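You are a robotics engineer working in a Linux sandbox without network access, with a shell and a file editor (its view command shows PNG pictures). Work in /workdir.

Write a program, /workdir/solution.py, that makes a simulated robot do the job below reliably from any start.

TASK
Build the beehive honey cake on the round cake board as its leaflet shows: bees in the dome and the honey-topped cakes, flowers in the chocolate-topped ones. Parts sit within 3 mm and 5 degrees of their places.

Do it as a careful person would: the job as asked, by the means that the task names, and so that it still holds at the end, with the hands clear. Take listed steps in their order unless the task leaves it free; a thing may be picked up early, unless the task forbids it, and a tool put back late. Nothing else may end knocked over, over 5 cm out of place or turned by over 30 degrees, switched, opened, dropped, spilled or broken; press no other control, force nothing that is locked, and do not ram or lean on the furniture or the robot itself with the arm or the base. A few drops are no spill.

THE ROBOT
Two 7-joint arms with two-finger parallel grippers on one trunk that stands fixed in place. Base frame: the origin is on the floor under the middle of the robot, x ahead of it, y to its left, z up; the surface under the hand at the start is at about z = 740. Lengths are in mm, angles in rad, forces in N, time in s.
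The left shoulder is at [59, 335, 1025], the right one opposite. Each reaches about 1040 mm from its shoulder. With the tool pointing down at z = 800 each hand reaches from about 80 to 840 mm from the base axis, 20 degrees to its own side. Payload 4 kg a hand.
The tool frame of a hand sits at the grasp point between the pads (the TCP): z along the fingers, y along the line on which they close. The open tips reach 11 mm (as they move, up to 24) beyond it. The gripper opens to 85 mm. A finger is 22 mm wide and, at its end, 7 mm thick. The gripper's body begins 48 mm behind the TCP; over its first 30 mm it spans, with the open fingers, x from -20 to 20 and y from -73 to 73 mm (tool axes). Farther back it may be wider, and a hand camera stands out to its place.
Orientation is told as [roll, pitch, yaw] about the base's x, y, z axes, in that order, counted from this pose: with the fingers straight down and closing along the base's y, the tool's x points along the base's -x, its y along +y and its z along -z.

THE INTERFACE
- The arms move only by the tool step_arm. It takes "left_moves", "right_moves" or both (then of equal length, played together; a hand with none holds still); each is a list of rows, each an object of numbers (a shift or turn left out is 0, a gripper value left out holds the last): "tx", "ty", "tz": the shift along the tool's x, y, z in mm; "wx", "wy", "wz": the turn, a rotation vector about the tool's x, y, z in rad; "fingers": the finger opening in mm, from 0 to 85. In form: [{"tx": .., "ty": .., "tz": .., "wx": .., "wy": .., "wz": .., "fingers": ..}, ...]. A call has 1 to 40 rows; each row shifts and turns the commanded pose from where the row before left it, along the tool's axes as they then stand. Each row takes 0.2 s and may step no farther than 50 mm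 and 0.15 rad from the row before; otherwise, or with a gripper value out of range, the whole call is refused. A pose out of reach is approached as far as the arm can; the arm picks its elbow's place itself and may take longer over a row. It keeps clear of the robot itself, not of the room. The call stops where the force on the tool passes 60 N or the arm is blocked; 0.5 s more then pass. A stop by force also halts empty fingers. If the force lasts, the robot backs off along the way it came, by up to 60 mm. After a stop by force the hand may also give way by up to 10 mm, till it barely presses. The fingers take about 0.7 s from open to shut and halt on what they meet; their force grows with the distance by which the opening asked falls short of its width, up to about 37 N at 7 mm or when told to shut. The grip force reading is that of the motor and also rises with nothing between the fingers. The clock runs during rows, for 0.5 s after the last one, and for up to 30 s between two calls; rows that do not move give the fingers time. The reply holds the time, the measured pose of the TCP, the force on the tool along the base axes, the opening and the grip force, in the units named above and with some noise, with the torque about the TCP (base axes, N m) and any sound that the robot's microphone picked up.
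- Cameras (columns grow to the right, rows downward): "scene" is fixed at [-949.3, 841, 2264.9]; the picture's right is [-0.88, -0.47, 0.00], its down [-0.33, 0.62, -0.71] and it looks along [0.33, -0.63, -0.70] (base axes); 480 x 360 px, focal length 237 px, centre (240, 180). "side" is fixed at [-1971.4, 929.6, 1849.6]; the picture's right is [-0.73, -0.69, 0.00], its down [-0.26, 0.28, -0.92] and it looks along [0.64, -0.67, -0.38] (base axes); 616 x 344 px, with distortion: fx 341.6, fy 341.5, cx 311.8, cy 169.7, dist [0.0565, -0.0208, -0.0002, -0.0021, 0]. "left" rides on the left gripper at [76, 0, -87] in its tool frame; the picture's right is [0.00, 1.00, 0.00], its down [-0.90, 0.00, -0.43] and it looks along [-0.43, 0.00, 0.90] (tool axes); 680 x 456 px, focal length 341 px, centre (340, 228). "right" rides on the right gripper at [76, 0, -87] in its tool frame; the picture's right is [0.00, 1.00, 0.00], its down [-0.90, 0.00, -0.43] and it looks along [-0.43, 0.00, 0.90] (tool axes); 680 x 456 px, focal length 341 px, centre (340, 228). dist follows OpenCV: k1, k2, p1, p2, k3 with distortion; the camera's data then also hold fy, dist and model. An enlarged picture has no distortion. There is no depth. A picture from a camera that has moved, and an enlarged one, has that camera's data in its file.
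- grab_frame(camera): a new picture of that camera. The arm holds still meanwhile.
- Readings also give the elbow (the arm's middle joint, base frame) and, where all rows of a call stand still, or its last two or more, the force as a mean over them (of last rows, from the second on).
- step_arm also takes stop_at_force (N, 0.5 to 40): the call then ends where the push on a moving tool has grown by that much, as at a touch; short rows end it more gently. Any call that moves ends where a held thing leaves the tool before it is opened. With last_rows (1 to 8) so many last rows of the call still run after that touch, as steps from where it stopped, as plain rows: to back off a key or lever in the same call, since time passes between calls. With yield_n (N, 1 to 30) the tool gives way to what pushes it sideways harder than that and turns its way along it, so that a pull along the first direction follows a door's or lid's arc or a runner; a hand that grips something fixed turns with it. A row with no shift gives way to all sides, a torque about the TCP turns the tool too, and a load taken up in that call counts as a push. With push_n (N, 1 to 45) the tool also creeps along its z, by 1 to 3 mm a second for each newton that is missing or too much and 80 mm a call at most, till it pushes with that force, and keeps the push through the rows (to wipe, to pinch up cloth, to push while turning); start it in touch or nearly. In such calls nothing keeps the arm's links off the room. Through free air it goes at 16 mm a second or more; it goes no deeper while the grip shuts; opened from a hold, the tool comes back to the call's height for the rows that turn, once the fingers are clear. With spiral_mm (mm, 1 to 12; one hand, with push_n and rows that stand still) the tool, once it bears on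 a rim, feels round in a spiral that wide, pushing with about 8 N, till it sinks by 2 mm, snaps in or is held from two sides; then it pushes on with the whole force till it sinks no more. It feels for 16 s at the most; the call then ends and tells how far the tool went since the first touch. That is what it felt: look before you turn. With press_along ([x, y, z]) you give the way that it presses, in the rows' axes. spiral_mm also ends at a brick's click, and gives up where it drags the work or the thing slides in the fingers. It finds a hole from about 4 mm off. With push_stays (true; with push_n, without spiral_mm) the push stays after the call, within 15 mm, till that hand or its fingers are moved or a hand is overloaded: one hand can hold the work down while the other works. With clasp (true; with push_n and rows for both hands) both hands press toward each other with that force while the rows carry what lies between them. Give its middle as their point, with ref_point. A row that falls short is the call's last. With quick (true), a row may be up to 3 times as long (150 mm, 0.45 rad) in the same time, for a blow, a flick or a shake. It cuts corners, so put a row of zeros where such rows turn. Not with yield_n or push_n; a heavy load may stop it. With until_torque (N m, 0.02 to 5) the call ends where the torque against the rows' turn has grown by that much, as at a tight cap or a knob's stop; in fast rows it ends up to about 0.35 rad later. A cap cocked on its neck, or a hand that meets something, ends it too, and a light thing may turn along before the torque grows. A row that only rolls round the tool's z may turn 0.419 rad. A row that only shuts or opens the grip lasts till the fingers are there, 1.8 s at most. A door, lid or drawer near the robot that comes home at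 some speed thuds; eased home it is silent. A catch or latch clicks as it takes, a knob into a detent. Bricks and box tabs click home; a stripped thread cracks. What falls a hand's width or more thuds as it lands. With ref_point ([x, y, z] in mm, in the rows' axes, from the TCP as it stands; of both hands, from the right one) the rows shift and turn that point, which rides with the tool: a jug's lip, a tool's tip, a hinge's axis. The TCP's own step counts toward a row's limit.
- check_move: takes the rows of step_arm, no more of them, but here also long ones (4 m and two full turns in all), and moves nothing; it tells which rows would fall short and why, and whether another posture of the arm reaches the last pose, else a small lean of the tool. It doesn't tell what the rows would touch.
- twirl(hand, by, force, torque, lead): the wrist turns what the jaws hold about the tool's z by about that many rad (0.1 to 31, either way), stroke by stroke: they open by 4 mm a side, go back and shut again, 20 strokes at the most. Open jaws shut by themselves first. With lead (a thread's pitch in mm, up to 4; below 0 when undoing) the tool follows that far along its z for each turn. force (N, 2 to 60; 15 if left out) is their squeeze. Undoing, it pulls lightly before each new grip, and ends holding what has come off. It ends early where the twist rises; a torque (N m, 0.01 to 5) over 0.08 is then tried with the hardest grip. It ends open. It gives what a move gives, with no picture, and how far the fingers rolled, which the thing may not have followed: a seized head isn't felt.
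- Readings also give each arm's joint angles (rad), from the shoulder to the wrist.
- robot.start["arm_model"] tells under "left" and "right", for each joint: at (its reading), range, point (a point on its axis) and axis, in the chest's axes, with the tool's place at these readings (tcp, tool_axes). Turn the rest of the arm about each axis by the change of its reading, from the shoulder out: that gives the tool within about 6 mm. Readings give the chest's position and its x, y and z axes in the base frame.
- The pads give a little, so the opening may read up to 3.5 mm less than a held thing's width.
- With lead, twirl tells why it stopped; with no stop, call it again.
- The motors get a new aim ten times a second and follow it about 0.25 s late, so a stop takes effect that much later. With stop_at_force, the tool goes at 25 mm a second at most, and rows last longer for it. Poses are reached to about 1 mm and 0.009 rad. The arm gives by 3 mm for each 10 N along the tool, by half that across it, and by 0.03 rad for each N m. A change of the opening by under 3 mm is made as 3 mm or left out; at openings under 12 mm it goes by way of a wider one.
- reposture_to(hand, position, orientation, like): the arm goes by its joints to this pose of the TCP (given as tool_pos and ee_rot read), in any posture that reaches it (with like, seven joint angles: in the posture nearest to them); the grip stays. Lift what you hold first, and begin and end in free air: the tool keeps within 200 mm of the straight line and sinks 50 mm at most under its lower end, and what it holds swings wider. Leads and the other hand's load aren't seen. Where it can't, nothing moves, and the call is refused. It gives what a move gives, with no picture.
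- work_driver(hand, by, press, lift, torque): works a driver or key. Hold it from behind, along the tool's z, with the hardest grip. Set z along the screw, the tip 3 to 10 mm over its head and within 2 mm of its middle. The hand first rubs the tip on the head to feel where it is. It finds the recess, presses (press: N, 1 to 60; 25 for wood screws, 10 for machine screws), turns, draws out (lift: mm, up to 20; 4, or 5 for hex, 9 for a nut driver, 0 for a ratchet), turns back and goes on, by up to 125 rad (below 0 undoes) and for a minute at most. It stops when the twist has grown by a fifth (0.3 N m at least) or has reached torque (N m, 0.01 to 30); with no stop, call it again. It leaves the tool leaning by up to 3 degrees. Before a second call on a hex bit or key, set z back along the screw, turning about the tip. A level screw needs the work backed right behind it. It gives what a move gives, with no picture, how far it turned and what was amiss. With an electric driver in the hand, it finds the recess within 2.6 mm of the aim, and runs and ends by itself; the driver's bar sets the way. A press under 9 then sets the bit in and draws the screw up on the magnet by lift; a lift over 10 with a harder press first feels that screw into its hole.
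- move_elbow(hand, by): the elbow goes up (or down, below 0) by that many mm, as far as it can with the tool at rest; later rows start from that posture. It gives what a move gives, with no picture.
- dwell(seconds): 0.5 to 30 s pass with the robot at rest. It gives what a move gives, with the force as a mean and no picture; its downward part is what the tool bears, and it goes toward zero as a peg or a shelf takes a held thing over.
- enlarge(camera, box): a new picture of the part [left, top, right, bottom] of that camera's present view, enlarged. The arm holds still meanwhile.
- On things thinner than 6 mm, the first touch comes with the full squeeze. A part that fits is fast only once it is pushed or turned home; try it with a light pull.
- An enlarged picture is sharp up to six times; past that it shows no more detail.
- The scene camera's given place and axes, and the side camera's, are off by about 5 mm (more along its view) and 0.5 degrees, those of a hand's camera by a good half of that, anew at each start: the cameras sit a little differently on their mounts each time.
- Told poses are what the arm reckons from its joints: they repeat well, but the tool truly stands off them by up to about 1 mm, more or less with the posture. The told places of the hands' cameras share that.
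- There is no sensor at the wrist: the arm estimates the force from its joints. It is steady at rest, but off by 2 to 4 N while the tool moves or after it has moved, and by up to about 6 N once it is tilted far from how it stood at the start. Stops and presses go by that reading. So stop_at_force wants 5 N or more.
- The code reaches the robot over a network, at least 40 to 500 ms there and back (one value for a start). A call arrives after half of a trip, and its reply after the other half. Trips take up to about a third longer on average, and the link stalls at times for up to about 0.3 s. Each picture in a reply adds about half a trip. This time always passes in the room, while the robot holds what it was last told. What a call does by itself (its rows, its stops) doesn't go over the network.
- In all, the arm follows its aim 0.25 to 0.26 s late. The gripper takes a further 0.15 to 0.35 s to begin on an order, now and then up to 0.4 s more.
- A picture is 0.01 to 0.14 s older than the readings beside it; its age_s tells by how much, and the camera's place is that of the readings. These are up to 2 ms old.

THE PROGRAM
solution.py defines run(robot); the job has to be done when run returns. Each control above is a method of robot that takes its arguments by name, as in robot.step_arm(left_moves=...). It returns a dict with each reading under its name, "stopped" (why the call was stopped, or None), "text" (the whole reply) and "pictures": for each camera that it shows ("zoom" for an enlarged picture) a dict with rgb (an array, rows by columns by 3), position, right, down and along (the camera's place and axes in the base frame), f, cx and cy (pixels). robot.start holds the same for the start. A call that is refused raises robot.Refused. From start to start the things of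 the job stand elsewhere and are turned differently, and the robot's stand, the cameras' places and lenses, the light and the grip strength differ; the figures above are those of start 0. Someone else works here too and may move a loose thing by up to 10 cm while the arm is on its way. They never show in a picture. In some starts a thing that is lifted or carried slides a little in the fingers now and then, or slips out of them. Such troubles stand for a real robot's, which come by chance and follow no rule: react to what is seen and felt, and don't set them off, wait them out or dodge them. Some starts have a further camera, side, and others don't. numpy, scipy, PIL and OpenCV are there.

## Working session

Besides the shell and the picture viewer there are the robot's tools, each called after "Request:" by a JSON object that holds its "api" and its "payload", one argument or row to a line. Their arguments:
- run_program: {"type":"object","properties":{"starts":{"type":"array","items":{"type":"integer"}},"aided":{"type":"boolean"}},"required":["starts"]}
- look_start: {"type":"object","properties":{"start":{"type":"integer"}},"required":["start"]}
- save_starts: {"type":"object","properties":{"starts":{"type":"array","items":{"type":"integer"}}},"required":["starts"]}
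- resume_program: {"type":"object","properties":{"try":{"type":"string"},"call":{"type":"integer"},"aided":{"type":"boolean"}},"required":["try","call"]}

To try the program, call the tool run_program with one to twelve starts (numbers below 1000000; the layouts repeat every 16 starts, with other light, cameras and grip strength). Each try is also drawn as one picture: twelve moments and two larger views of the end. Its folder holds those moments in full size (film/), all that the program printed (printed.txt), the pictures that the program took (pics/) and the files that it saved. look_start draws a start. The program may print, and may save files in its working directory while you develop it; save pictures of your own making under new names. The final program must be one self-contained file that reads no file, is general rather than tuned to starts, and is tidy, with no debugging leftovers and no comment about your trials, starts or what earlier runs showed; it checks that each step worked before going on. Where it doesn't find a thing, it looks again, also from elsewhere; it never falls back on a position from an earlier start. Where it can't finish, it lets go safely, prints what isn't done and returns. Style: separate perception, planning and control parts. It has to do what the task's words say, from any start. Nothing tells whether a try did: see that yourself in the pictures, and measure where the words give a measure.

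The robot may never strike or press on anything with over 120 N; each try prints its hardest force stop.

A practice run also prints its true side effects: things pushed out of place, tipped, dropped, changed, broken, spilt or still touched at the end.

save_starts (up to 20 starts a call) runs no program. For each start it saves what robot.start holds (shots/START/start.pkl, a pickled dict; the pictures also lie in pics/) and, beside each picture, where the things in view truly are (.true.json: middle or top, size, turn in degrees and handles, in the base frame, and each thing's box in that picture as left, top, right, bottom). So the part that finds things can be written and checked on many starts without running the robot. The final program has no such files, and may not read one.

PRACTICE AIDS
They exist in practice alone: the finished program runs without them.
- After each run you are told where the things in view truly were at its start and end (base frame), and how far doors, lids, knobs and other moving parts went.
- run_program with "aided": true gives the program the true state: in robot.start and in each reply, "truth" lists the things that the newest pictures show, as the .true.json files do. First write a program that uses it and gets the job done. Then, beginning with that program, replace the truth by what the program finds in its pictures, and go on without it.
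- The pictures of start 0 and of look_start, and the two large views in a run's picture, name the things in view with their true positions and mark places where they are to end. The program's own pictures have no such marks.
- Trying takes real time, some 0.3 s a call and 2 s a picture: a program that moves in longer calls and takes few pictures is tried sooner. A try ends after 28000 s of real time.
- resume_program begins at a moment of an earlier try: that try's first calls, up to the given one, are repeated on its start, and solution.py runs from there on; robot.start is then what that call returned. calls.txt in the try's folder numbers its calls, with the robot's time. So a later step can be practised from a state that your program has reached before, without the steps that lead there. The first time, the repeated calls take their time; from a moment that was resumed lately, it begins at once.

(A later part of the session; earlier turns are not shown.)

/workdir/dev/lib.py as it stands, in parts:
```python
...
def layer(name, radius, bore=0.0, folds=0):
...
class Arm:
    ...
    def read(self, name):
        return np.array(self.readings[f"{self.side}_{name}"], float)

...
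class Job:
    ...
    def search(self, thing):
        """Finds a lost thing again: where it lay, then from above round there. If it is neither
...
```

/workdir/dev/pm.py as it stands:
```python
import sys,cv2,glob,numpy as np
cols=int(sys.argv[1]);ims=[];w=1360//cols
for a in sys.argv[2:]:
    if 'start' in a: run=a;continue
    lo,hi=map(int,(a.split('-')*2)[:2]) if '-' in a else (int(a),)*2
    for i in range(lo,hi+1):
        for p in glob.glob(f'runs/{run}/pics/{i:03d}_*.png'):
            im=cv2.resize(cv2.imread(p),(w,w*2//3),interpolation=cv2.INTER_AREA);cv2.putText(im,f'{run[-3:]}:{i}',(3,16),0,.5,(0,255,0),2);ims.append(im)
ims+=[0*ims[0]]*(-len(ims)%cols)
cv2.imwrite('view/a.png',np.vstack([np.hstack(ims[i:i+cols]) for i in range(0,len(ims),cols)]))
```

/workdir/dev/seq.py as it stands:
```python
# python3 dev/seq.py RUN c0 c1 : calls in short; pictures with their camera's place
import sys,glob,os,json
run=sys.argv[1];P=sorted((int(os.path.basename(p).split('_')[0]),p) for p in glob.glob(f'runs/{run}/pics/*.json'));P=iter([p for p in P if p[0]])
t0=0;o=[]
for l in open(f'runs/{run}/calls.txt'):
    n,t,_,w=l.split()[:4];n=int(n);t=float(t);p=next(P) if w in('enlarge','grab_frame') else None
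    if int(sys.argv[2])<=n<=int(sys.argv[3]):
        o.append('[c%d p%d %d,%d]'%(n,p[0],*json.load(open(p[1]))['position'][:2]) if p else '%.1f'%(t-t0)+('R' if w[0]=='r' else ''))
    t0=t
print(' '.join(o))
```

View /workdir/view/a.png

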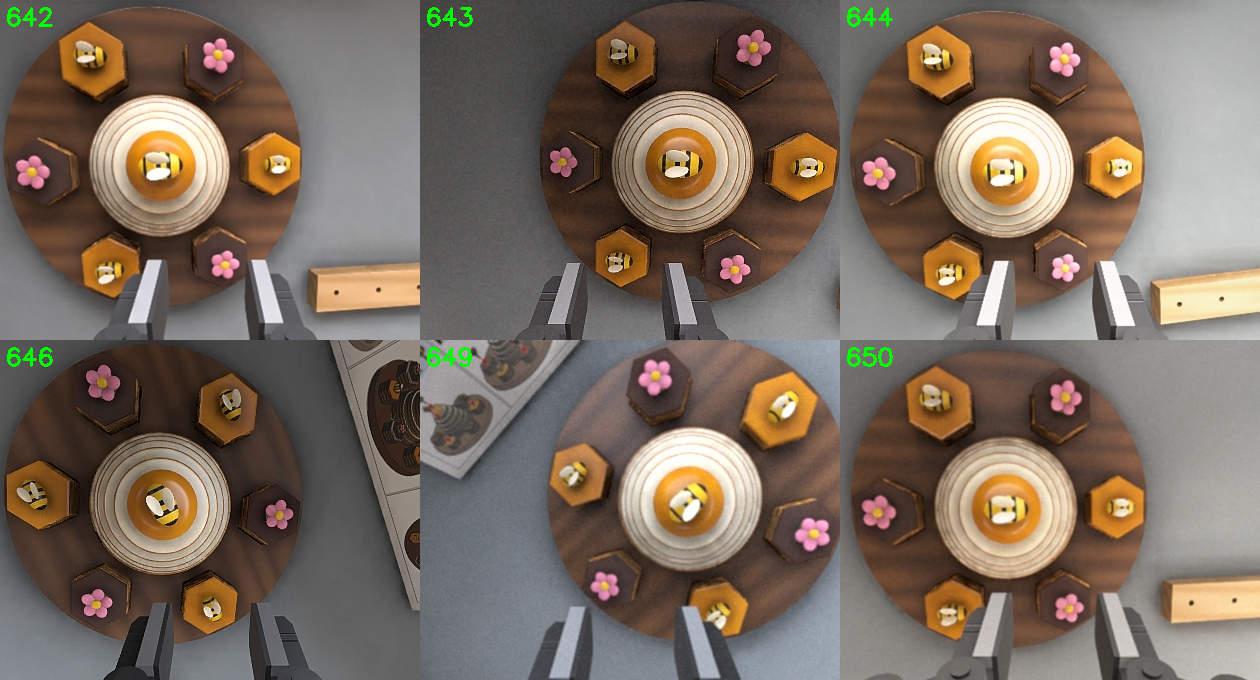

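```bash
cd /workdir && python3 dev/pm.py 5 082_start650 92-229; python3 dev/seq.py 082_start650 260 1085 | tr ' ' '\n' | tr '\n' ' ' | sed 's/ [0-9]\.[0-9]//g' | fold -w 220
```

```text
[c260 p291 646,149] [c262 p293 731,109] [c264 p295 731,149] [c266 p297 731,410] [c268 p299 731,449] 19.9 [c270 p302 590,172] [c272 p304 521,59] [c275 p307 650,62] [c277 p309 651,61] [c281 p313 650,62] [c283 p315 653,64] 
[c285 p317 653,64] [c289 p321 653,64] [c292 p325 641,347] [c294 p327 641,348] [c299 p332 642,347] [c301 p334 655,66] [c303 p336 653,65] [c307 p340 654,65] [c311 p345 745,-235] [c313 p347 745,-235] [c320 p354 624,141] [c3
22 p356 626,140] [c326 p360 626,140] [c329 p363 812,-353] [c331 p365 812,-352] [c338 p373 593,131] [c340 p375 593,129] [c346 p381 593,130] [c349 p384 617,-251] [c351 p386 617,-251] [c358 p394 623,140] [c360 p396 624,141]
 [c365 p401 626,144] [c368 p404 675,-379] [c370 p406 674,-379] [c380 p417 691,191] [c382 p419 692,193] [c386 p423 692,193] [c390 p427 438,-60] [c392 p429 438,-59] [c399 p437 628,-54] [c401 p439 626,-53] [c405 p443 625,-5
4] [c408 p446 487,-345] [c410 p448 486,-345] [c417 p455 412,148] [c419 p458 414,147] [c425 p464 413,148] [c427 p466 851,-208] [c429 p468 850,-204] [c436 p475 717,57] [c438 p477 720,57] [c442 p481 719,57] [c445 p485 336,-
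202] [c447 p487 336,-201] [c456 p496 626,261] [c458 p498 626,262] [c465 p505 626,262] [c468 p509 578,-379] [c470 p511 577,-380] [c477 p518 583,57] [c479 p520 585,57] [c483 p524 585,57] [c486 p527 346,-32] [c488 p529 347,
-31] [c494 p535 599,-18] [c496 p538 599,-17] [c498 p540 599,-17] [c501 p543 599,-17]R [c506 p548 627,-53] [c508 p550 625,-53] [c516 p558 665,108] [c518 p560 665,111] [c520 p562 664,111] [c523 p565 664,111] [c525 p568 299
,-300] [c527 p570 297,-301] [c532 p575 558,-23] [c534 p577 557,-22] [c536 p579 557,-23] [c539 p582 558,-23] [c541 p584 550,-53] [c543 p586 549,-54] [c552 p595 741,151] [c554 p598 741,151] [c556 p600 741,151] [c559 p603 7
41,151] [c562 p606 661,-103] [c564 p608 662,-102] [c568 p612 662,-102] [c570 p614 375,165] [c572 p616 375,165] [c575 p619 375,166] [c578 p622 375,166]R [c583 p628 508,225] [c585 p630 506,225] [c591 p636 589,-61] [c593 p6
38 589,-62] [c595 p640 589,-62] [c598 p643 589,-62] [c601 p646 672,-134] [c603 p648 671,-135] [c609 p654 446,-206] [c611 p656 445,-206] [c616 p662 446,-208] 10.7R [c620 p666 328,-46] [c622 p668 328,-46] [c629 p675 468,17
5] [c631 p677 468,175] [c634 p680 468,176] [c637 p683 468,176] [c639 p685 454,201] [c641 p687 454,202] [c648 p695 585,149] [c650 p697 586,149] [c652 p699 585,149] [c655 p702 585,150] [c658 p705 576,-261] [c660 p707 577,-
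260] [c665 p712 719,58] [c667 p714 720,60] [c670 p717 719,61] [c673 p720 718,62] [c676 p723 622,-125] [c678 p725 622,-124] [c683 p731 612,266] [c685 p733 609,270] [c687 p735 610,271] [c690 p738 609,271] [c692 p740 594,-1
25] [c694 p742 593,-125] [c699 p747 555,90] [c701 p749 555,90] [c703 p751 555,91] [c706 p754 555,91] [c708 p756 442,54] [c709 p757 442,54] [c711 p759 591,191] [c712 p760 591,191] [c714 p762 673,60] [c715 p763 673,60] [c7
17 p765 509,154] [c718 p766 509,154] [c720 p768 592,14] [c721 p769 592,14] [c723 p772 664,144] [c724 p773 664,144] [c726 p775 590,104] [c727 p776 590,104] [c728 p777 590,104] [c730 p779 380,135] [c732 p781 444,27] [c734 
p783 589,130] [c736 p785 387,124] [c738 p787 528,166] [c740 p789 597,17] [c742 p791 598,161] [c744 p793 596,16] [c746 p795 589,128] [c748 p797 522,16] [c750 p799 574,65] [c752 p801 520,180] [c754 p803 589,128] [c756 p805
 389,53] [c758 p808 664,107] [c760 p810 663,108] [c767 p817 578,-107] [c769 p819 581,-107] [c773 p823 581,-107] [c775 p825 602,-26] [c777 p827 534,-140] 14.6 [c780 p830 661,85] [c782 p832 661,84] [c790 p840 425,-202] [c7
92 p842 425,-202] [c796 p846 425,-201] [c799 p850 662,83] [c801 p852 661,84] [c808 p859 453,-56] [c810 p861 453,-55] [c817 p868 453,-56] [c820 p871 660,52] [c822 p873 663,103] [c824 p875 663,103] [c831 p882 425,-322] [c8
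33 p884 425,-322] [c838 p889 426,-325] [c840 p891 384,-189] [c842 p893 312,-298] [c845 p896 654,64] [c847 p898 654,64] [c852 p904 653,65] [c854 p906 596,318] [c856 p908 597,317] [c863 p915 596,318]R [c868 p920 647,145] [
c870 p922 592,162] [c872 p924 593,24] [c874 p926 660,123] [c876 p928 660,123] [c880 p932 659,123] [c882 p934 417,284] [c884 p936 418,283] [c890 p942 417,284] [c894 p946 660,53] [c896 p948 660,52] [c900 p952 660,52] [c902
 p954 654,62] [c904 p956 653,64] [c908 p961 654,64] [c911 p964 419,284] [c913 p966 418,284] [c919 p972 417,284] [c921 p974 639,155] [c923 p976 641,156] [c928 p981 640,156] [c932 p985 596,319] [c934 p987 596,319] [c938 p9
91 596,319] [c940 p993 654,64] [c942 p995 654,65] [c946 p999 654,65] [c949 p1002 407,-331] [c951 p1004 407,-331] [c961 p1015 654,65] [c963 p1017 654,65] [c970 p1024 654,66] [c973 p1027 453,-54] [c975 p1029 453,-55] [c982
 p1036 654,65] [c984 p1038 652,65] [c988 p1042 653,65] [c991 p1045 425,-201] [c993 p1047 426,-201] [c1000 p1054 654,64] [c1002 p1056 654,64] [c1007 p1061 653,66] [c1011 p1065 743,150] [c1013 p1067 743,149] [c1020 p1075 6
63,106] [c1022 p1077 664,104] [c1024 p1079 664,104] [c1027 p1082 665,104] [c1029 p1084 471,-127] [c1031 p1086 471,-126] [c1036 p1091 671,196] [c1038 p1093 669,196] [c1041 p1096 668,197] [c1044 p1099 668,196] [c1046 p1101
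 669,226] [c1048 p1103 668,227] [c1055 p1110 742,151] [c1057 p1112 743,151] [c1059 p1114 742,151] [c1062 p1117 742,151] [c1064 p1119 442,55] [c1065 p1120 442,55] [c1067 p1122 592,191] [c1068 p1123 592,191] [c1070 p1125 6
71,58] [c1071 p1126 671,58] [c1073 p1128 509,155] [c1074 p1129 509,155] [c1076 p1132 592,14] [c1077 p1133 592,14] [c1079 p1135 665,144] [c1080 p1136 665,143] [c1082 p1138 593,102] [c1083 p1139 593,102] [c1084 p1140 593,1
02] 
```

View /workdir/view/a.png

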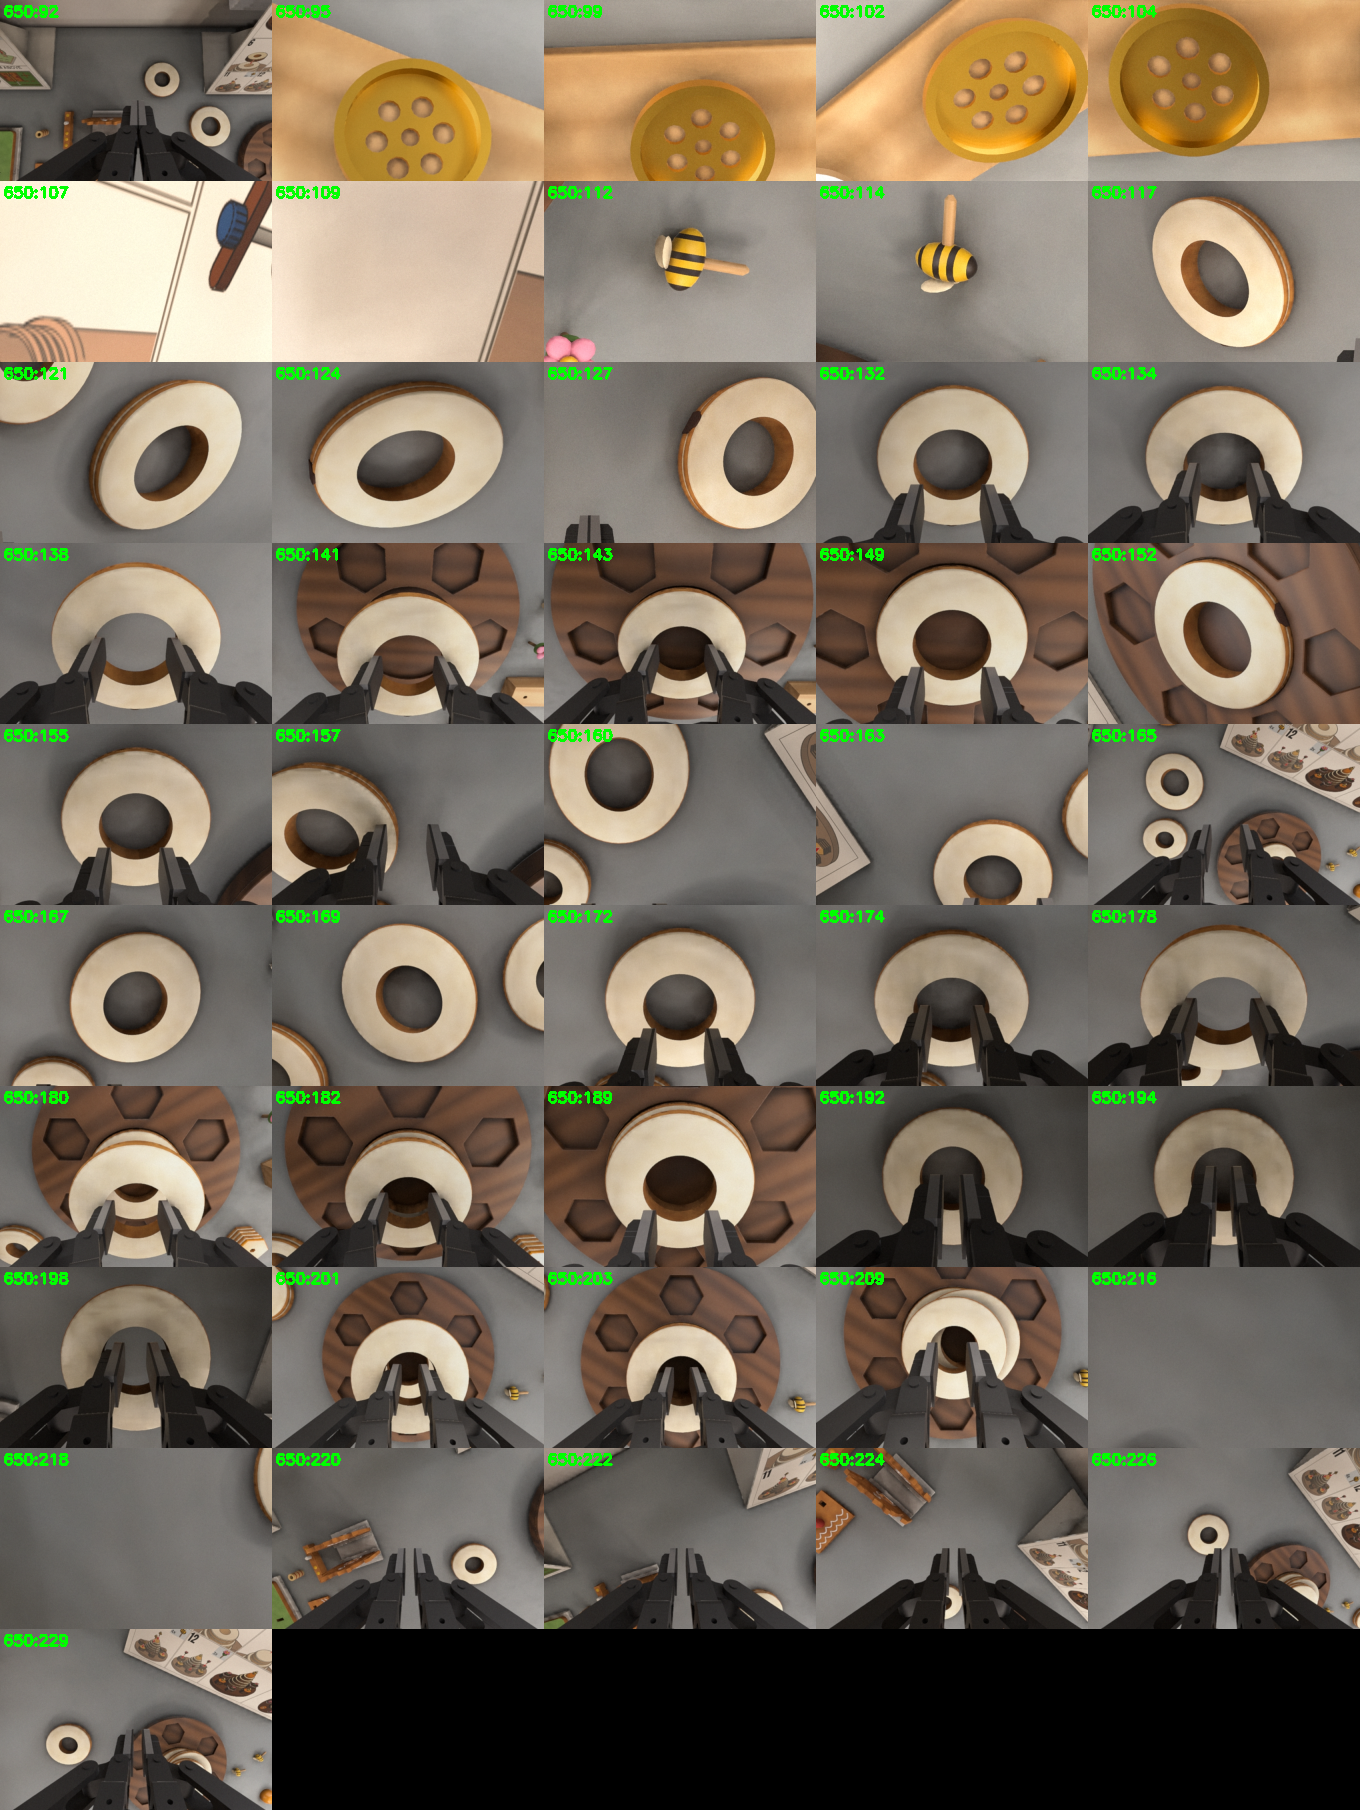

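```bash
cd /workdir && export OMP_NUM_THREADS=1 && cat > dev/y14.py <<'EOF'
import glob,re,numpy as np
from collections import defaultdict
D=defaultdict(list)
for f in sorted(glob.glob('runs/0[3-7]*/log.txt')):
    L=open(f).read().split('\n');kind=None
    for i,l in enumerate(L):
        m=re.search(r'PLAN (\w+) (?:plain )?layer.*> goal(?: lean (\d+))?',l)
        if 'PLAN' in l: kind=m and (m[1],int(m[2] or 0)>0);held=None;low=0
        if not kind: continue
        h=re.search(r'held q.*ERR \[(.*?)\].*tilt (\S+)',l)
        if h: held=[*map(float,h[1].split()),float(h[2])]
        elif 'held q' in l: held=held or [np.nan]*4
        w=re.search(r'lowered off \[(.*?)\] F \[(.*?)\]',l)
        if w and held:
            off=list(map(float,w[1].split()));F=list(map(float,w[2].split()))
            nxt=next((x for x in L[i+1:i+5] if re.search(r' p\d+ '+kind[0][:4],x)),'');d=re.search(r' d \[(.*?)\]',nxt)
            D[kind].append([held[2],held[3],off[2],F[2],np.hypot(*map(float,d[1].split()[:2])) if d else np.nan]);held=None
np.set_printoptions(precision=2,suppress=True)
for k,v in sorted(D.items()):
    v=np.array(v);print(k,len(v),'truth',np.isfinite(v[:,0]).sum(),'[zerr tilt dz Fz moved] mean',np.nanmean(v,0),'sd',np.nanstd(v,0),'Fz max',np.sort(v[:,3])[-3:],'dz min',np.sort(v[:,2])[:3])
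EOF
python3 -m dev.y14 2>/dev/null; python3 dev/pm.py 3 082_start650 201-209 302-313
```

```text
('doorway', False) 42 truth 9 [zerr tilt dz Fz moved] mean [ 0.14  0.22 -0.05 -0.03  0.47] sd [0.41 0.42 0.29 1.14 0.23] Fz max [2.3 2.3 2.4] dz min [-0.9 -0.7 -0.5]
('medium', False) 47 truth 9 [zerr tilt dz Fz moved] mean [ 0.36  0.   -0.07  0.3   0.54] sd [0.33 0.   0.3  1.16 0.85] Fz max [1.7 2.1 2.1] dz min [-1.  -0.7 -0.5]
('medium', True) 1 truth 0 [zerr tilt dz Fz moved] mean [ nan  nan 0.   3.5  0.32] sd [nan nan  0.  0.  0.] Fz max [3.5] dz min [0.]
('narrow', False) 7 truth 1 [zerr tilt dz Fz moved] mean [ 0.4   0.   -0.04 -0.47  0.7 ] sd [0.   0.   0.24 0.95 0.33] Fz max [0.2 0.4 0.8] dz min [-0.4 -0.2 -0.2]
('narrow', True) 41 truth 9 [zerr tilt dz Fz moved] mean [0.43 0.89 0.16 1.03 0.46] sd [0.94 0.74 0.33 1.55 0.44] Fz max [3.5 3.8 4.7] dz min [-0.6 -0.4 -0.4]
('solid', False) 7 truth 0 [zerr tilt dz Fz moved] mean [  nan   nan -0.3   0.16  0.56] sd [ nan  nan 0.35 0.88 0.2 ] Fz max [0.7 0.9 1.2] dz min [-0.9 -0.6 -0.3]
('solid', True) 40 truth 9 [zerr tilt dz Fz moved] mean [0.03 1.22 0.09 1.07 0.5 ] sd [0.43 0.92 0.32 1.37 0.24] Fz max [2.9 3.3 4.4] dz min [-0.5 -0.4 -0.4]
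('wide', False) 22 truth 4 [zerr tilt dz Fz moved] mean [ 0.07  0.   -0.03  0.27  0.47] sd [0.64 0.   0.23 1.24 0.18] Fz max [2.  2.2 2.7] dz min [-0.5 -0.4 -0.3]
('wide', True) 22 truth 5 [zerr tilt dz Fz moved] mean [0.16 1.   0.05 0.34 0.45] sd [0.17 0.63 0.17 1.16 0.21] Fz max [2.1 2.1 2.8] dz min [-0.3 -0.2 -0.2]
('widest', False) 41 truth 9 [zerr tilt dz Fz moved] mean [ 0.37  0.   -0.03 -0.08  0.41] sd [0.39 0.   0.24 1.04 0.23] Fz max [1.6 1.8 1.8] dz min [-0.5 -0.5 -0.4]
```

View /workdir/view/a.png

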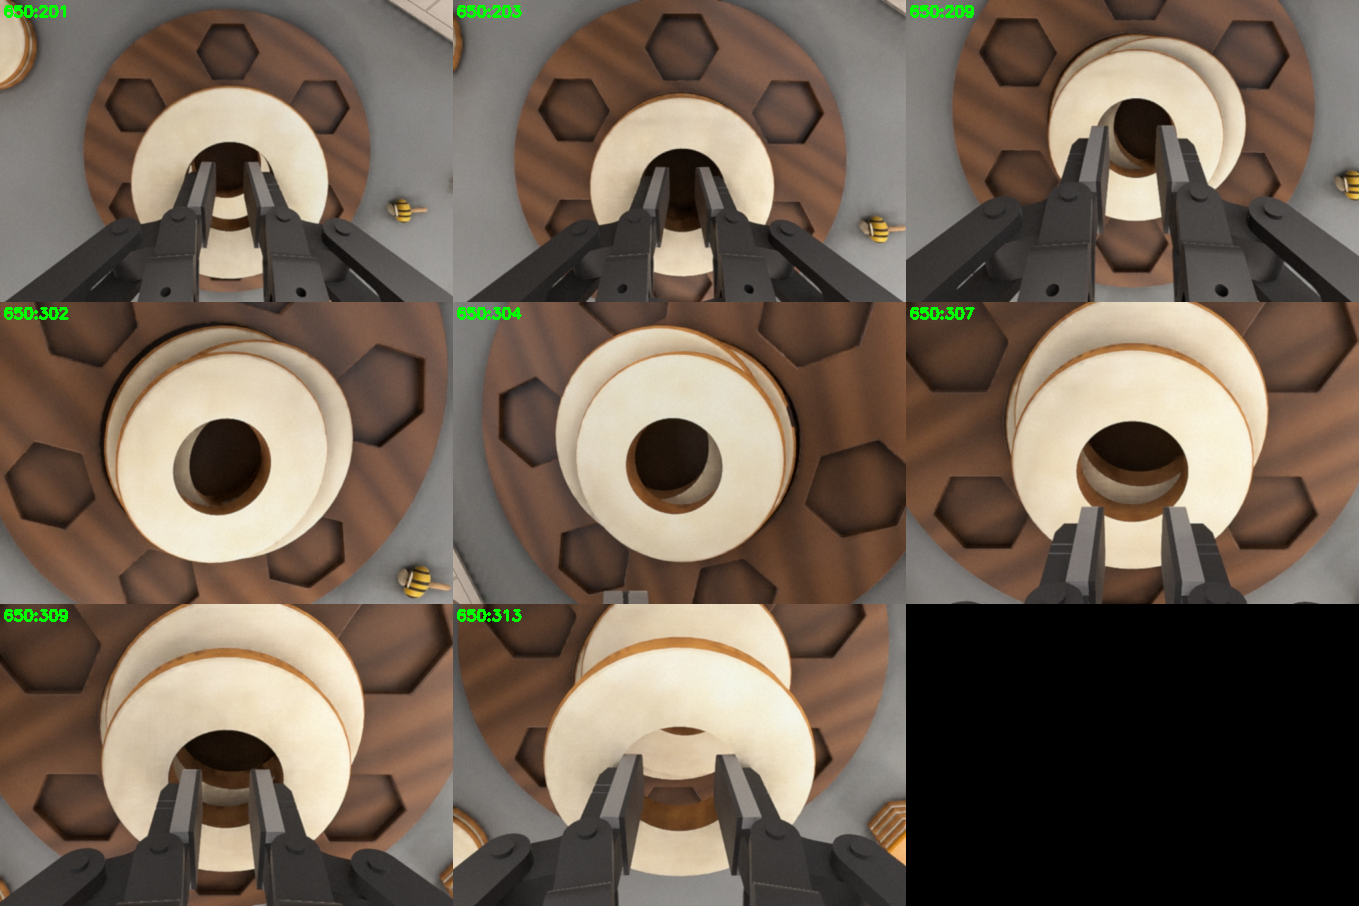

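```bash
cd /workdir && cmp solution.py bak/solution_r.py && echo same && wc -l solution.py && python3 -m py_compile solution.py && ls; ls -t runs 2>/dev/null | head -5
```

```text
same
2453 solution.py
__pycache__
bak
build.py
dev
old
pics
runs
shots
solution.py
src
start0
tools_overview.py
view
082_start650
082_start642
082_start646
082_start644
082_start649
```

Request:
{"api": "run_program", "payload": {
  "starts": [647,648,651,652,653,654]
}}

```text
start 647: the program ran to its end; ended at 946 s after 622 calls; force stops 0; side effects: none; picture: runs/083_start647/film.png
truly, at the start (base frame, mm): round cake board middle [610.0, 100.0, 753.0], turned -89.0 degrees; doorway cake layer middle [546.0, 452.0, 748.0], turned -171.0 degrees; widest plain cake layer middle [683.0, 302.0, 748.0], turned -85.0 degrees; wide cake layer middle [829.0, 453.0, 748.0], turned 111.0 degrees; medium cake layer middle [401.0, 355.0, 748.0], turned -82.0 degrees; narrow cake layer middle [693.0, -130.0, 748.0], turned -143.0 degrees; solid cake layer middle [678.0, -309.0, 748.0], turned -170.0 degrees; glazed cake dome middle [602.0, -371.0, 751.0], turned 20.0 degrees; honey-topped comb cake middle [605.0, -454.0, 756.0], turned 84.0 degrees; chocolate-topped comb cake middle [387.0, -253.0, 756.0], turned -87.0 degrees; honey-topped comb cake middle [369.0, -331.0, 756.0], turned -104.0 degrees; chocolate-topped comb cake middle [385.0, 104.0, 756.0], turned -115.0 degrees; honey-topped comb cake middle [877.0, -181.0, 756.0], turned 132.0 degrees; chocolate-topped comb cake middle [736.0, -232.0, 756.0], turned -72.0 degrees; sugar bee middle [440.0, 261.0, 747.0], turned 133.0 degrees; sugar flower middle [373.0, -32.0, 756.0], turned -137.0 degrees
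truly, at the end (base frame, mm): round cake board middle [610.0, 100.0, 753.0], turned -89.0 degrees; doorway cake layer middle [610.0, 100.0, 768.0], turned -88.0 degrees; widest plain cake layer middle [610.0, 100.0, 784.0], turned -114.0 degrees; wide cake layer middle [610.0, 100.0, 800.0], turned 21.0 degrees; medium cake layer middle [610.0, 99.0, 816.0], turned -111.0 degrees; narrow cake layer middle [611.0, 99.0, 832.0], turned -157.0 degrees; solid cake layer middle [610.0, 100.0, 848.0], turned 160.0 degrees; glazed cake dome middle [610.0, 100.0, 867.0], turned 127.0 degrees; honey-topped comb cake middle [688.0, 146.0, 776.0], turned 151.0 degrees; chocolate-topped comb cake middle [608.0, 190.0, 776.0], turned 31.0 degrees; honey-topped comb cake middle [611.0, 9.0, 776.0], turned 31.0 degrees; chocolate-topped comb cake middle [532.0, 53.0, 776.0], turned -149.0 degrees; honey-topped comb cake middle [530.0, 144.0, 776.0], turned 91.0 degrees; chocolate-topped comb cake middle [688.0, 55.0, 776.0], turned -89.0 degrees; sugar bee middle [610.0, 100.0, 877.0], turned -89.0 degrees; star die middle [305.0, -528.0, 763.0], turned -90.0 degrees

start 648: the program ran to its end; ended at 1063 s after 642 calls; force stops 0; side effects: none; picture: runs/083_start648/film.png
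truly, at the start (base frame, mm): round cake board middle [676.0, 217.0, 753.0], turned -91.0 degrees; doorway cake layer middle [487.0, 580.0, 748.0], turned -73.0 degrees; widest plain cake layer middle [746.0, 424.0, 748.0], turned 3.0 degrees; wide cake layer middle [717.0, 560.0, 748.0], turned -87.0 degrees; medium cake layer middle [447.0, 359.0, 748.0], turned -140.0 degrees; narrow cake layer middle [789.0, 8.0, 748.0], turned -90.0 degrees; solid cake layer middle [734.0, -101.0, 748.0], turned 98.0 degrees; glazed cake dome middle [871.0, -191.0, 751.0], turned 53.0 degrees; honey-topped comb cake middle [694.0, 24.0, 756.0], turned 106.0 degrees; chocolate-topped comb cake middle [365.0, -152.0, 756.0], turned 31.0 degrees; honey-topped comb cake middle [614.0, -260.0, 756.0], turned -169.0 degrees; chocolate-topped comb cake middle [619.0, -151.0, 756.0], turned -138.0 degrees; honey-topped comb cake middle [920.0, -94.0, 756.0], turned -124.0 degrees; chocolate-topped comb cake middle [760.0, -182.0, 756.0], turned 57.0 degrees; sugar flower middle [433.0, 261.0, 756.0], turned -4.0 degrees; sugar flower middle [781.0, -271.0, 756.0], turned -53.0 degrees
truly, at the end (base frame, mm): round cake board middle [676.0, 217.0, 753.0], turned -91.0 degrees; doorway cake layer middle [676.0, 217.0, 768.0], turned -90.0 degrees; widest plain cake layer middle [676.0, 217.0, 784.0], turned -13.0 degrees; wide cake layer middle [676.0, 217.0, 800.0], turned -133.0 degrees; medium cake layer middle [677.0, 217.0, 816.0], turned -157.0 degrees; narrow cake layer middle [677.0, 217.0, 832.0], turned -121.0 degrees; solid cake layer middle [677.0, 217.0, 848.0], turned 67.0 degrees; glazed cake dome middle [676.0, 217.0, 867.0], turned 68.0 degrees; honey-topped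 comb cake middle [674.0, 127.0, 776.0], turned -151.0 degrees; chocolate-topped comb cake middle [597.0, 174.0, 776.0], turned -31.0 degrees; honey-topped comb cake middle [599.0, 264.0, 776.0], turned 149.0 degrees; chocolate-topped comb cake middle [678.0, 308.0, 776.0], turned -150.0 degrees; honey-topped comb cake middle [756.0, 261.0, 776.0], turned 149.0 degrees; chocolate-topped comb cake middle [754.0, 170.0, 776.0], turned 29.0 degrees; sugar bee middle [756.0, 261.0, 791.0], turned -90.0 degrees; sugar flower middle [678.0, 308.0, 790.0], turned 53.0 degrees
doorway layer: the doorway layer isn't where it was

start 651: the program ran to its end; ended at 1022 s after 600 calls; force stops 0; side effects: none; picture: runs/083_start651/film.png
truly, at the start (base frame, mm): round cake board middle [663.0, 98.0, 753.0], turned -89.0 degrees; doorway cake layer middle [581.0, 522.0, 748.0], turned -27.0 degrees; widest plain cake layer middle [712.0, 314.0, 748.0], turned 72.0 degrees; wide cake layer middle [735.0, 450.0, 748.0], turned -90.0 degrees; medium cake layer middle [372.0, 260.0, 748.0], turned -7.0 degrees; narrow cake layer middle [790.0, -105.0, 748.0], turned -90.0 degrees; solid cake layer middle [774.0, -214.0, 748.0], turned -173.0 degrees; glazed cake dome middle [810.0, -338.0, 751.0], turned 141.0 degrees; honey-topped comb cake middle [354.0, -172.0, 756.0], turned -97.0 degrees; chocolate-topped comb cake middle [709.0, -108.0, 756.0], turned -84.0 degrees; honey-topped comb cake middle [339.0, 4.0, 756.0], turned 166.0 degrees; chocolate-topped comb cake middle [456.0, -72.0, 756.0], turned 47.0 degrees; honey-topped comb cake middle [600.0, -424.0, 756.0], turned 177.0 degrees; chocolate-topped comb cake middle [673.0, -270.0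, 756.0], turned -158.0 degrees; sugar bee middle [474.0, 53.0, 747.0], turned 144.0 degrees; sugar flower middle [604.0, -210.0, 756.0], turned -159.0 degrees
truly, at the end (base frame, mm): round cake board middle [663.0, 98.0, 753.0], turned -89.0 degrees; doorway cake layer middle [663.0, 99.0, 768.0], turned -90.0 degrees; widest plain cake layer middle [663.0, 98.0, 784.0], turned 42.0 degrees; wide cake layer middle [663.0, 98.0, 800.0], turned -134.0 degrees; medium cake layer middle [663.0, 99.0, 816.0], turned -81.0 degrees; narrow cake layer middle [664.0, 98.0, 832.0], turned -59.0 degrees; solid cake layer middle [663.0, 99.0, 848.0], turned -157.0 degrees; glazed cake dome middle [663.0, 98.0, 867.0], turned 157.0 degrees; honey-topped comb cake middle [583.0, 143.0, 776.0], turned -29.0 degrees; chocolate-topped comb cake middle [585.0, 51.0, 776.0], turned 31.0 degrees; honey-topped comb cake middle [663.0, 7.0, 776.0], turned -150.0 degrees; chocolate-topped comb cake middle [662.0, 189.0, 776.0], turned -149.0 degrees; honey-topped comb cake middle [742.0, 144.0, 776.0], turned 31.0 degrees; chocolate-topped comb cake middle [742.0, 54.0, 776.0], turned -89.0 degrees; sugar bee middle [663.0, 7.0, 791.0], turned -89.0 degrees; sugar flower middle [585.0, 51.0, 790.0], turned -161.0 degrees
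narrow layer: stopped in row 7 (right hand): the held thing left the tool
honey-topped cake: the honey-topped cake isn't where it was

start 652: the program ran to its end; ended at 1162 s after 689 calls; force stops 0; side effects: none; picture: runs/083_start652/film.png
truly, at the start (base frame, mm): round cake board middle [605.0, 100.0, 753.0], turned -90.0 degrees; doorway cake layer middle [456.0, 509.0, 748.0], turned -91.0 degrees; widest plain cake layer middle [695.0, 302.0, 748.0], turned -90.0 degrees; wide cake layer middle [861.0, 430.0, 748.0], turned -70.0 degrees; medium cake layer middle [440.0, 294.0, 748.0], turned -1.0 degrees; narrow cake layer middle [712.0, -94.0, 748.0], turned -53.0 degrees; solid cake layer middle [753.0, -219.0, 748.0], turned -75.0 degrees; glazed cake dome middle [735.0, -388.0, 751.0], turned 96.0 degrees; honey-topped comb cake middle [564.0, -123.0, 756.0], turned -78.0 degrees; chocolate-topped comb cake middle [625.0, -210.0, 756.0], turned 27.0 degrees; honey-topped comb cake middle [637.0, -411.0, 756.0], turned -121.0 degrees; chocolate-topped comb cake middle [856.0, -207.0, 756.0], turned 148.0 degrees; honey-topped comb cake middle [553.0, -416.0, 756.0], turned -128.0 degrees; chocolate-topped comb cake middle [418.0, 10.0, 756.0], turned 150.0 degrees; sugar bee middle [556.0, -248.0, 747.0], turned 74.0 degrees; sugar flower middle [370.0, -202.0, 756.0], turned -6.0 degrees
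truly, at the end (base frame, mm): round cake board middle [605.0, 100.0, 753.0], turned -90.0 degrees; doorway cake layer middle [605.0, 100.0, 768.0], turned -88.0 degrees; widest plain cake layer middle [605.0, 101.0, 784.0], turned -120.0 degrees; wide cake layer middle [606.0, 100.0, 800.0], turned -145.0 degrees; medium cake layer middle [604.0, 99.0, 816.0], turned -30.0 degrees; narrow cake layer middle [605.0, 100.0, 832.0], turned -37.0 degrees; solid cake layer middle [604.0, 100.0, 848.0], turned -44.0 degrees; glazed cake dome middle [605.0, 101.0, 867.0], turned 171.0 degrees; honey-topped comb cake middle [604.0, 10.0, 776.0], turned -150.0 degrees; chocolate-topped comb cake middle [683.0, 55.0, 776.0], turned 91.0 degrees; honey-topped comb cake middle [683.0, 146.0, 776.0], turned 30.0 degrees; chocolate-topped comb cake middle [526.0, 55.0, 776.0], turned 90.0 degrees; honey-topped comb cake middle [527.0, 146.0, 776.0], turned 30.0 degrees; chocolate-topped comb cake middle [605.0, 191.0, 776.0], turned -90.0 degrees; sugar bee middle [604.0, 11.0, 791.0], turned -90.0 degrees; sugar flower middle [605.0, 191.0, 790.0], turned 126.0 degrees
chocolate-topped cake: stopped in row 5 (left hand): the held thing left the tool
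chocolate-topped cake: the chocolate-topped cake isn't where it was
sugar flower: the sugar flower isn't where it was

start 653: the program ran to its end; ended at 959 s after 616 calls; force stops 0; side effects: none; picture: runs/083_start653/film.png
truly, at the start (base frame, mm): round cake board middle [567.0, 105.0, 753.0], turned -90.0 degrees; doorway cake layer middle [452.0, 444.0, 748.0], turned -12.0 degrees; widest plain cake layer middle [698.0, 321.0, 748.0], turned -91.0 degrees; wide cake layer middle [667.0, 451.0, 748.0], turned -88.0 degrees; medium cake layer middle [473.0, 303.0, 748.0], turned -76.0 degrees; narrow cake layer middle [834.0, -192.0, 748.0], turned 82.0 degrees; solid cake layer middle [766.0, -359.0, 748.0], turned -153.0 degrees; glazed cake dome middle [692.0, -224.0, 751.0], turned 13.0 degrees; honey-topped comb cake middle [627.0, -82.0, 756.0], turned 11.0 degrees; chocolate-topped comb cake middle [718.0, -95.0, 756.0], turned -178.0 degrees; honey-topped comb cake middle [617.0, -249.0, 756.0], turned -42.0 degrees; chocolate-topped comb cake middle [886.0, -370.0, 756.0], turned -111.0 degrees; honey-topped comb cake middle [396.0, -31.0, 756.0], turned -99.0 degrees; chocolate-topped comb cake middle [857.0, -279.0, 756.0], turned 90.0 degrees; sugar bee middle [422.0, -299.0, 747.0], turned 84.0 degrees; sugar flower middle [614.0, -410.0, 756.0], turned -47.0 degrees
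truly, at the end (base frame, mm): round cake board middle [567.0, 105.0, 753.0], turned -90.0 degrees; doorway cake layer middle [567.0, 104.0, 768.0], turned -91.0 degrees; widest plain cake layer middle [567.0, 105.0, 784.0], turned -121.0 degrees; wide cake layer middle [567.0, 104.0, 800.0], turned -133.0 degrees; medium cake layer middle [567.0, 105.0, 816.0], turned -106.0 degrees; narrow cake layer middle [566.0, 105.0, 832.0], turned 35.0 degrees; solid cake layer middle [568.0, 104.0, 848.0], turned -107.0 degrees; glazed cake dome middle [568.0, 105.0, 867.0], turned 13.0 degrees; honey-topped comb cake middle [567.0, 14.0, 776.0], turned -90.0 degrees; chocolate-topped comb cake middle [488.0, 59.0, 776.0], turned 150.0 degrees; honey-topped comb cake middle [646.0, 150.0, 776.0], turned -90.0 degrees; chocolate-topped comb cake middle [567.0, 195.0, 776.0], turned -30.0 degrees; honey-topped comb cake middle [489.0, 150.0, 776.0], turned -30.0 degrees; chocolate-topped comb cake middle [646.0, 59.0, 776.0], turned -150.0 degrees; sugar bee middle [567.0, 105.0, 877.0], turned -90.0 degrees; star die middle [305.0, -528.0, 763.0], turned -90.0 degrees

start 654: the program ran to its end; ended at 1305 s after 764 calls; force stops 0; side effects: none; picture: runs/083_start654/film.png
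truly, at the start (base frame, mm): round cake board middle [655.0, 150.0, 753.0], turned -90.0 degrees; doorway cake layer middle [561.0, 497.0, 748.0], turned 81.0 degrees; widest plain cake layer middle [722.0, 362.0, 748.0], turned 114.0 degrees; wide cake layer middle [735.0, 500.0, 748.0], turned -90.0 degrees; medium cake layer middle [409.0, 310.0, 748.0], turned -100.0 degrees; narrow cake layer middle [753.0, -52.0, 748.0], turned -103.0 degrees; solid cake layer middle [911.0, -196.0, 748.0], turned -149.0 degrees; glazed cake dome middle [425.0, -258.0, 751.0], turned -63.0 degrees; honey-topped comb cake middle [873.0, -103.0, 756.0], turned 175.0 degrees; chocolate-topped comb cake middle [409.0, 115.0, 756.0], turned -121.0 degrees; honey-topped comb cake middle [637.0, -135.0, 756.0], turned 83.0 degrees; chocolate-topped comb cake middle [785.0, -217.0, 756.0], turned -36.0 degrees; honey-topped comb cake middle [378.0, -143.0, 756.0], turned -35.0 degrees; chocolate-topped comb cake middle [683.0, -270.0, 756.0], turned 102.0 degrees; sugar bee middle [616.0, -279.0, 747.0], turned 112.0 degrees; sugar flower middle [373.0, -67.0, 755.0], turned 88.0 degrees
truly, at the end (base frame, mm): round cake board middle [655.0, 150.0, 753.0], turned -90.0 degrees; doorway cake layer middle [655.0, 150.0, 768.0], turned -91.0 degrees; widest plain cake layer middle [655.0, 150.0, 784.0], turned 99.0 degrees; wide cake layer middle [655.0, 151.0, 800.0], turned -120.0 degrees; medium cake layer middle [655.0, 150.0, 816.0], turned -116.0 degrees; narrow cake layer middle [655.0, 151.0, 832.0], turned 4.0 degrees; solid cake layer middle [655.0, 150.0, 848.0], turned -104.0 degrees; glazed cake dome middle [655.0, 150.0, 867.0], turned -32.0 degrees; honey-topped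 comb cake middle [733.0, 196.0, 776.0], turned -29.0 degrees; chocolate-topped comb cake middle [577.0, 105.0, 776.0], turned -150.0 degrees; honey-topped comb cake middle [576.0, 195.0, 776.0], turned 90.0 degrees; chocolate-topped comb cake middle [733.0, 105.0, 776.0], turned 30.0 degrees; honey-topped comb cake middle [655.0, 59.0, 776.0], turned -30.0 degrees; chocolate-topped comb cake middle [656.0, 241.0, 776.0], turned 90.0 degrees; sugar bee middle [655.0, 150.0, 877.0], turned -89.0 degrees; sugar flower middle [576.0, 105.0, 790.0], turned 126.0 degrees
narrow layer: the narrow layer isn't where it was
narrow layer: stopped in row 5 (left hand): the force on the tool changed by as much as was asked
narrow layer: the narrow layer isn't where it was
narrow layer: the medium layer isn't where it was
chocolate-topped cake: stopped in row 6 (left hand): the held thing left the tool
sugar bee: the sugar bee isn't where it was
```

```bash
cd /workdir && cmp solution.py bak/solution_r.py && echo same && OMP_NUM_THREADS=1 python3 -m dev.sum 083 2>&1 | tail -40; cat dev/sum.py | head -70; for s in 647 648 651 652 653 654; do echo "== $s"; tail -n 8 runs/083_start$s/printed.txt | cut -c1-220; done
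```

```text
same
# python3 -m dev.sum PREFIX : worst inspected errors, and the last wide picture of each try
import sys,glob,re,os,cv2,numpy as np
ims=[]
for d in sorted(glob.glob(f'runs/{sys.argv[1]}_*')):
    if os.path.exists(d+'/log.txt'):
        L=open(d+'/log.txt').read();I=re.findall('INSPECT (.*)',L)
        e=np.array([x.strip('!').split('/') for x in I[-1].split() if '/' in x],float) if I else np.zeros((1,2))
        print(d[5:],'inspections',len(I),'worst',e.max(0),'!' if I and '!' in I[-1] else '','surveys',L.count('missing'),'studies',L.count('STUDY'),'plans',L.count('PLAN'),'none',len(re.findall('PLAN.*None',L)))
    P=[p for p in sorted(glob.glob(d+'/pics/*.png'),key=lambda p:int(os.path.basename(p).split('_')[0])) if 'zoom' not in p]
    if P:
        im=cv2.imread(P[-1])[:340,130:550].copy();cv2.putText(im,d.split('start')[1],(5,25),0,.8,(0,255,0),2);ims.append(im)
ims+=[0*ims[0]]*(-len(ims)%3)
cv2.imwrite('view/a.png',np.vstack([np.hstack(ims[i:i+3]) for i in range(0,len(ims),3)]))
== 647
== 648
doorway layer: the doorway layer isn't where it was
== 651
narrow layer: stopped in row 7 (right hand): the held thing left the tool
honey-topped cake: the honey-topped cake isn't where it was
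== 652
chocolate-topped cake: stopped in row 5 (left hand): the held thing left the tool
chocolate-topped cake: the chocolate-topped cake isn't where it was
sugar flower: the sugar flower isn't where it was
== 653
== 654
narrow layer: the narrow layer isn't where it was
narrow layer: stopped in row 5 (left hand): the force on the tool changed by as much as was asked
narrow layer: the narrow layer isn't where it was
narrow layer: the medium layer isn't where it was
chocolate-topped cake: stopped in row 6 (left hand): the held thing left the tool
sugar bee: the sugar bee isn't where it was
```

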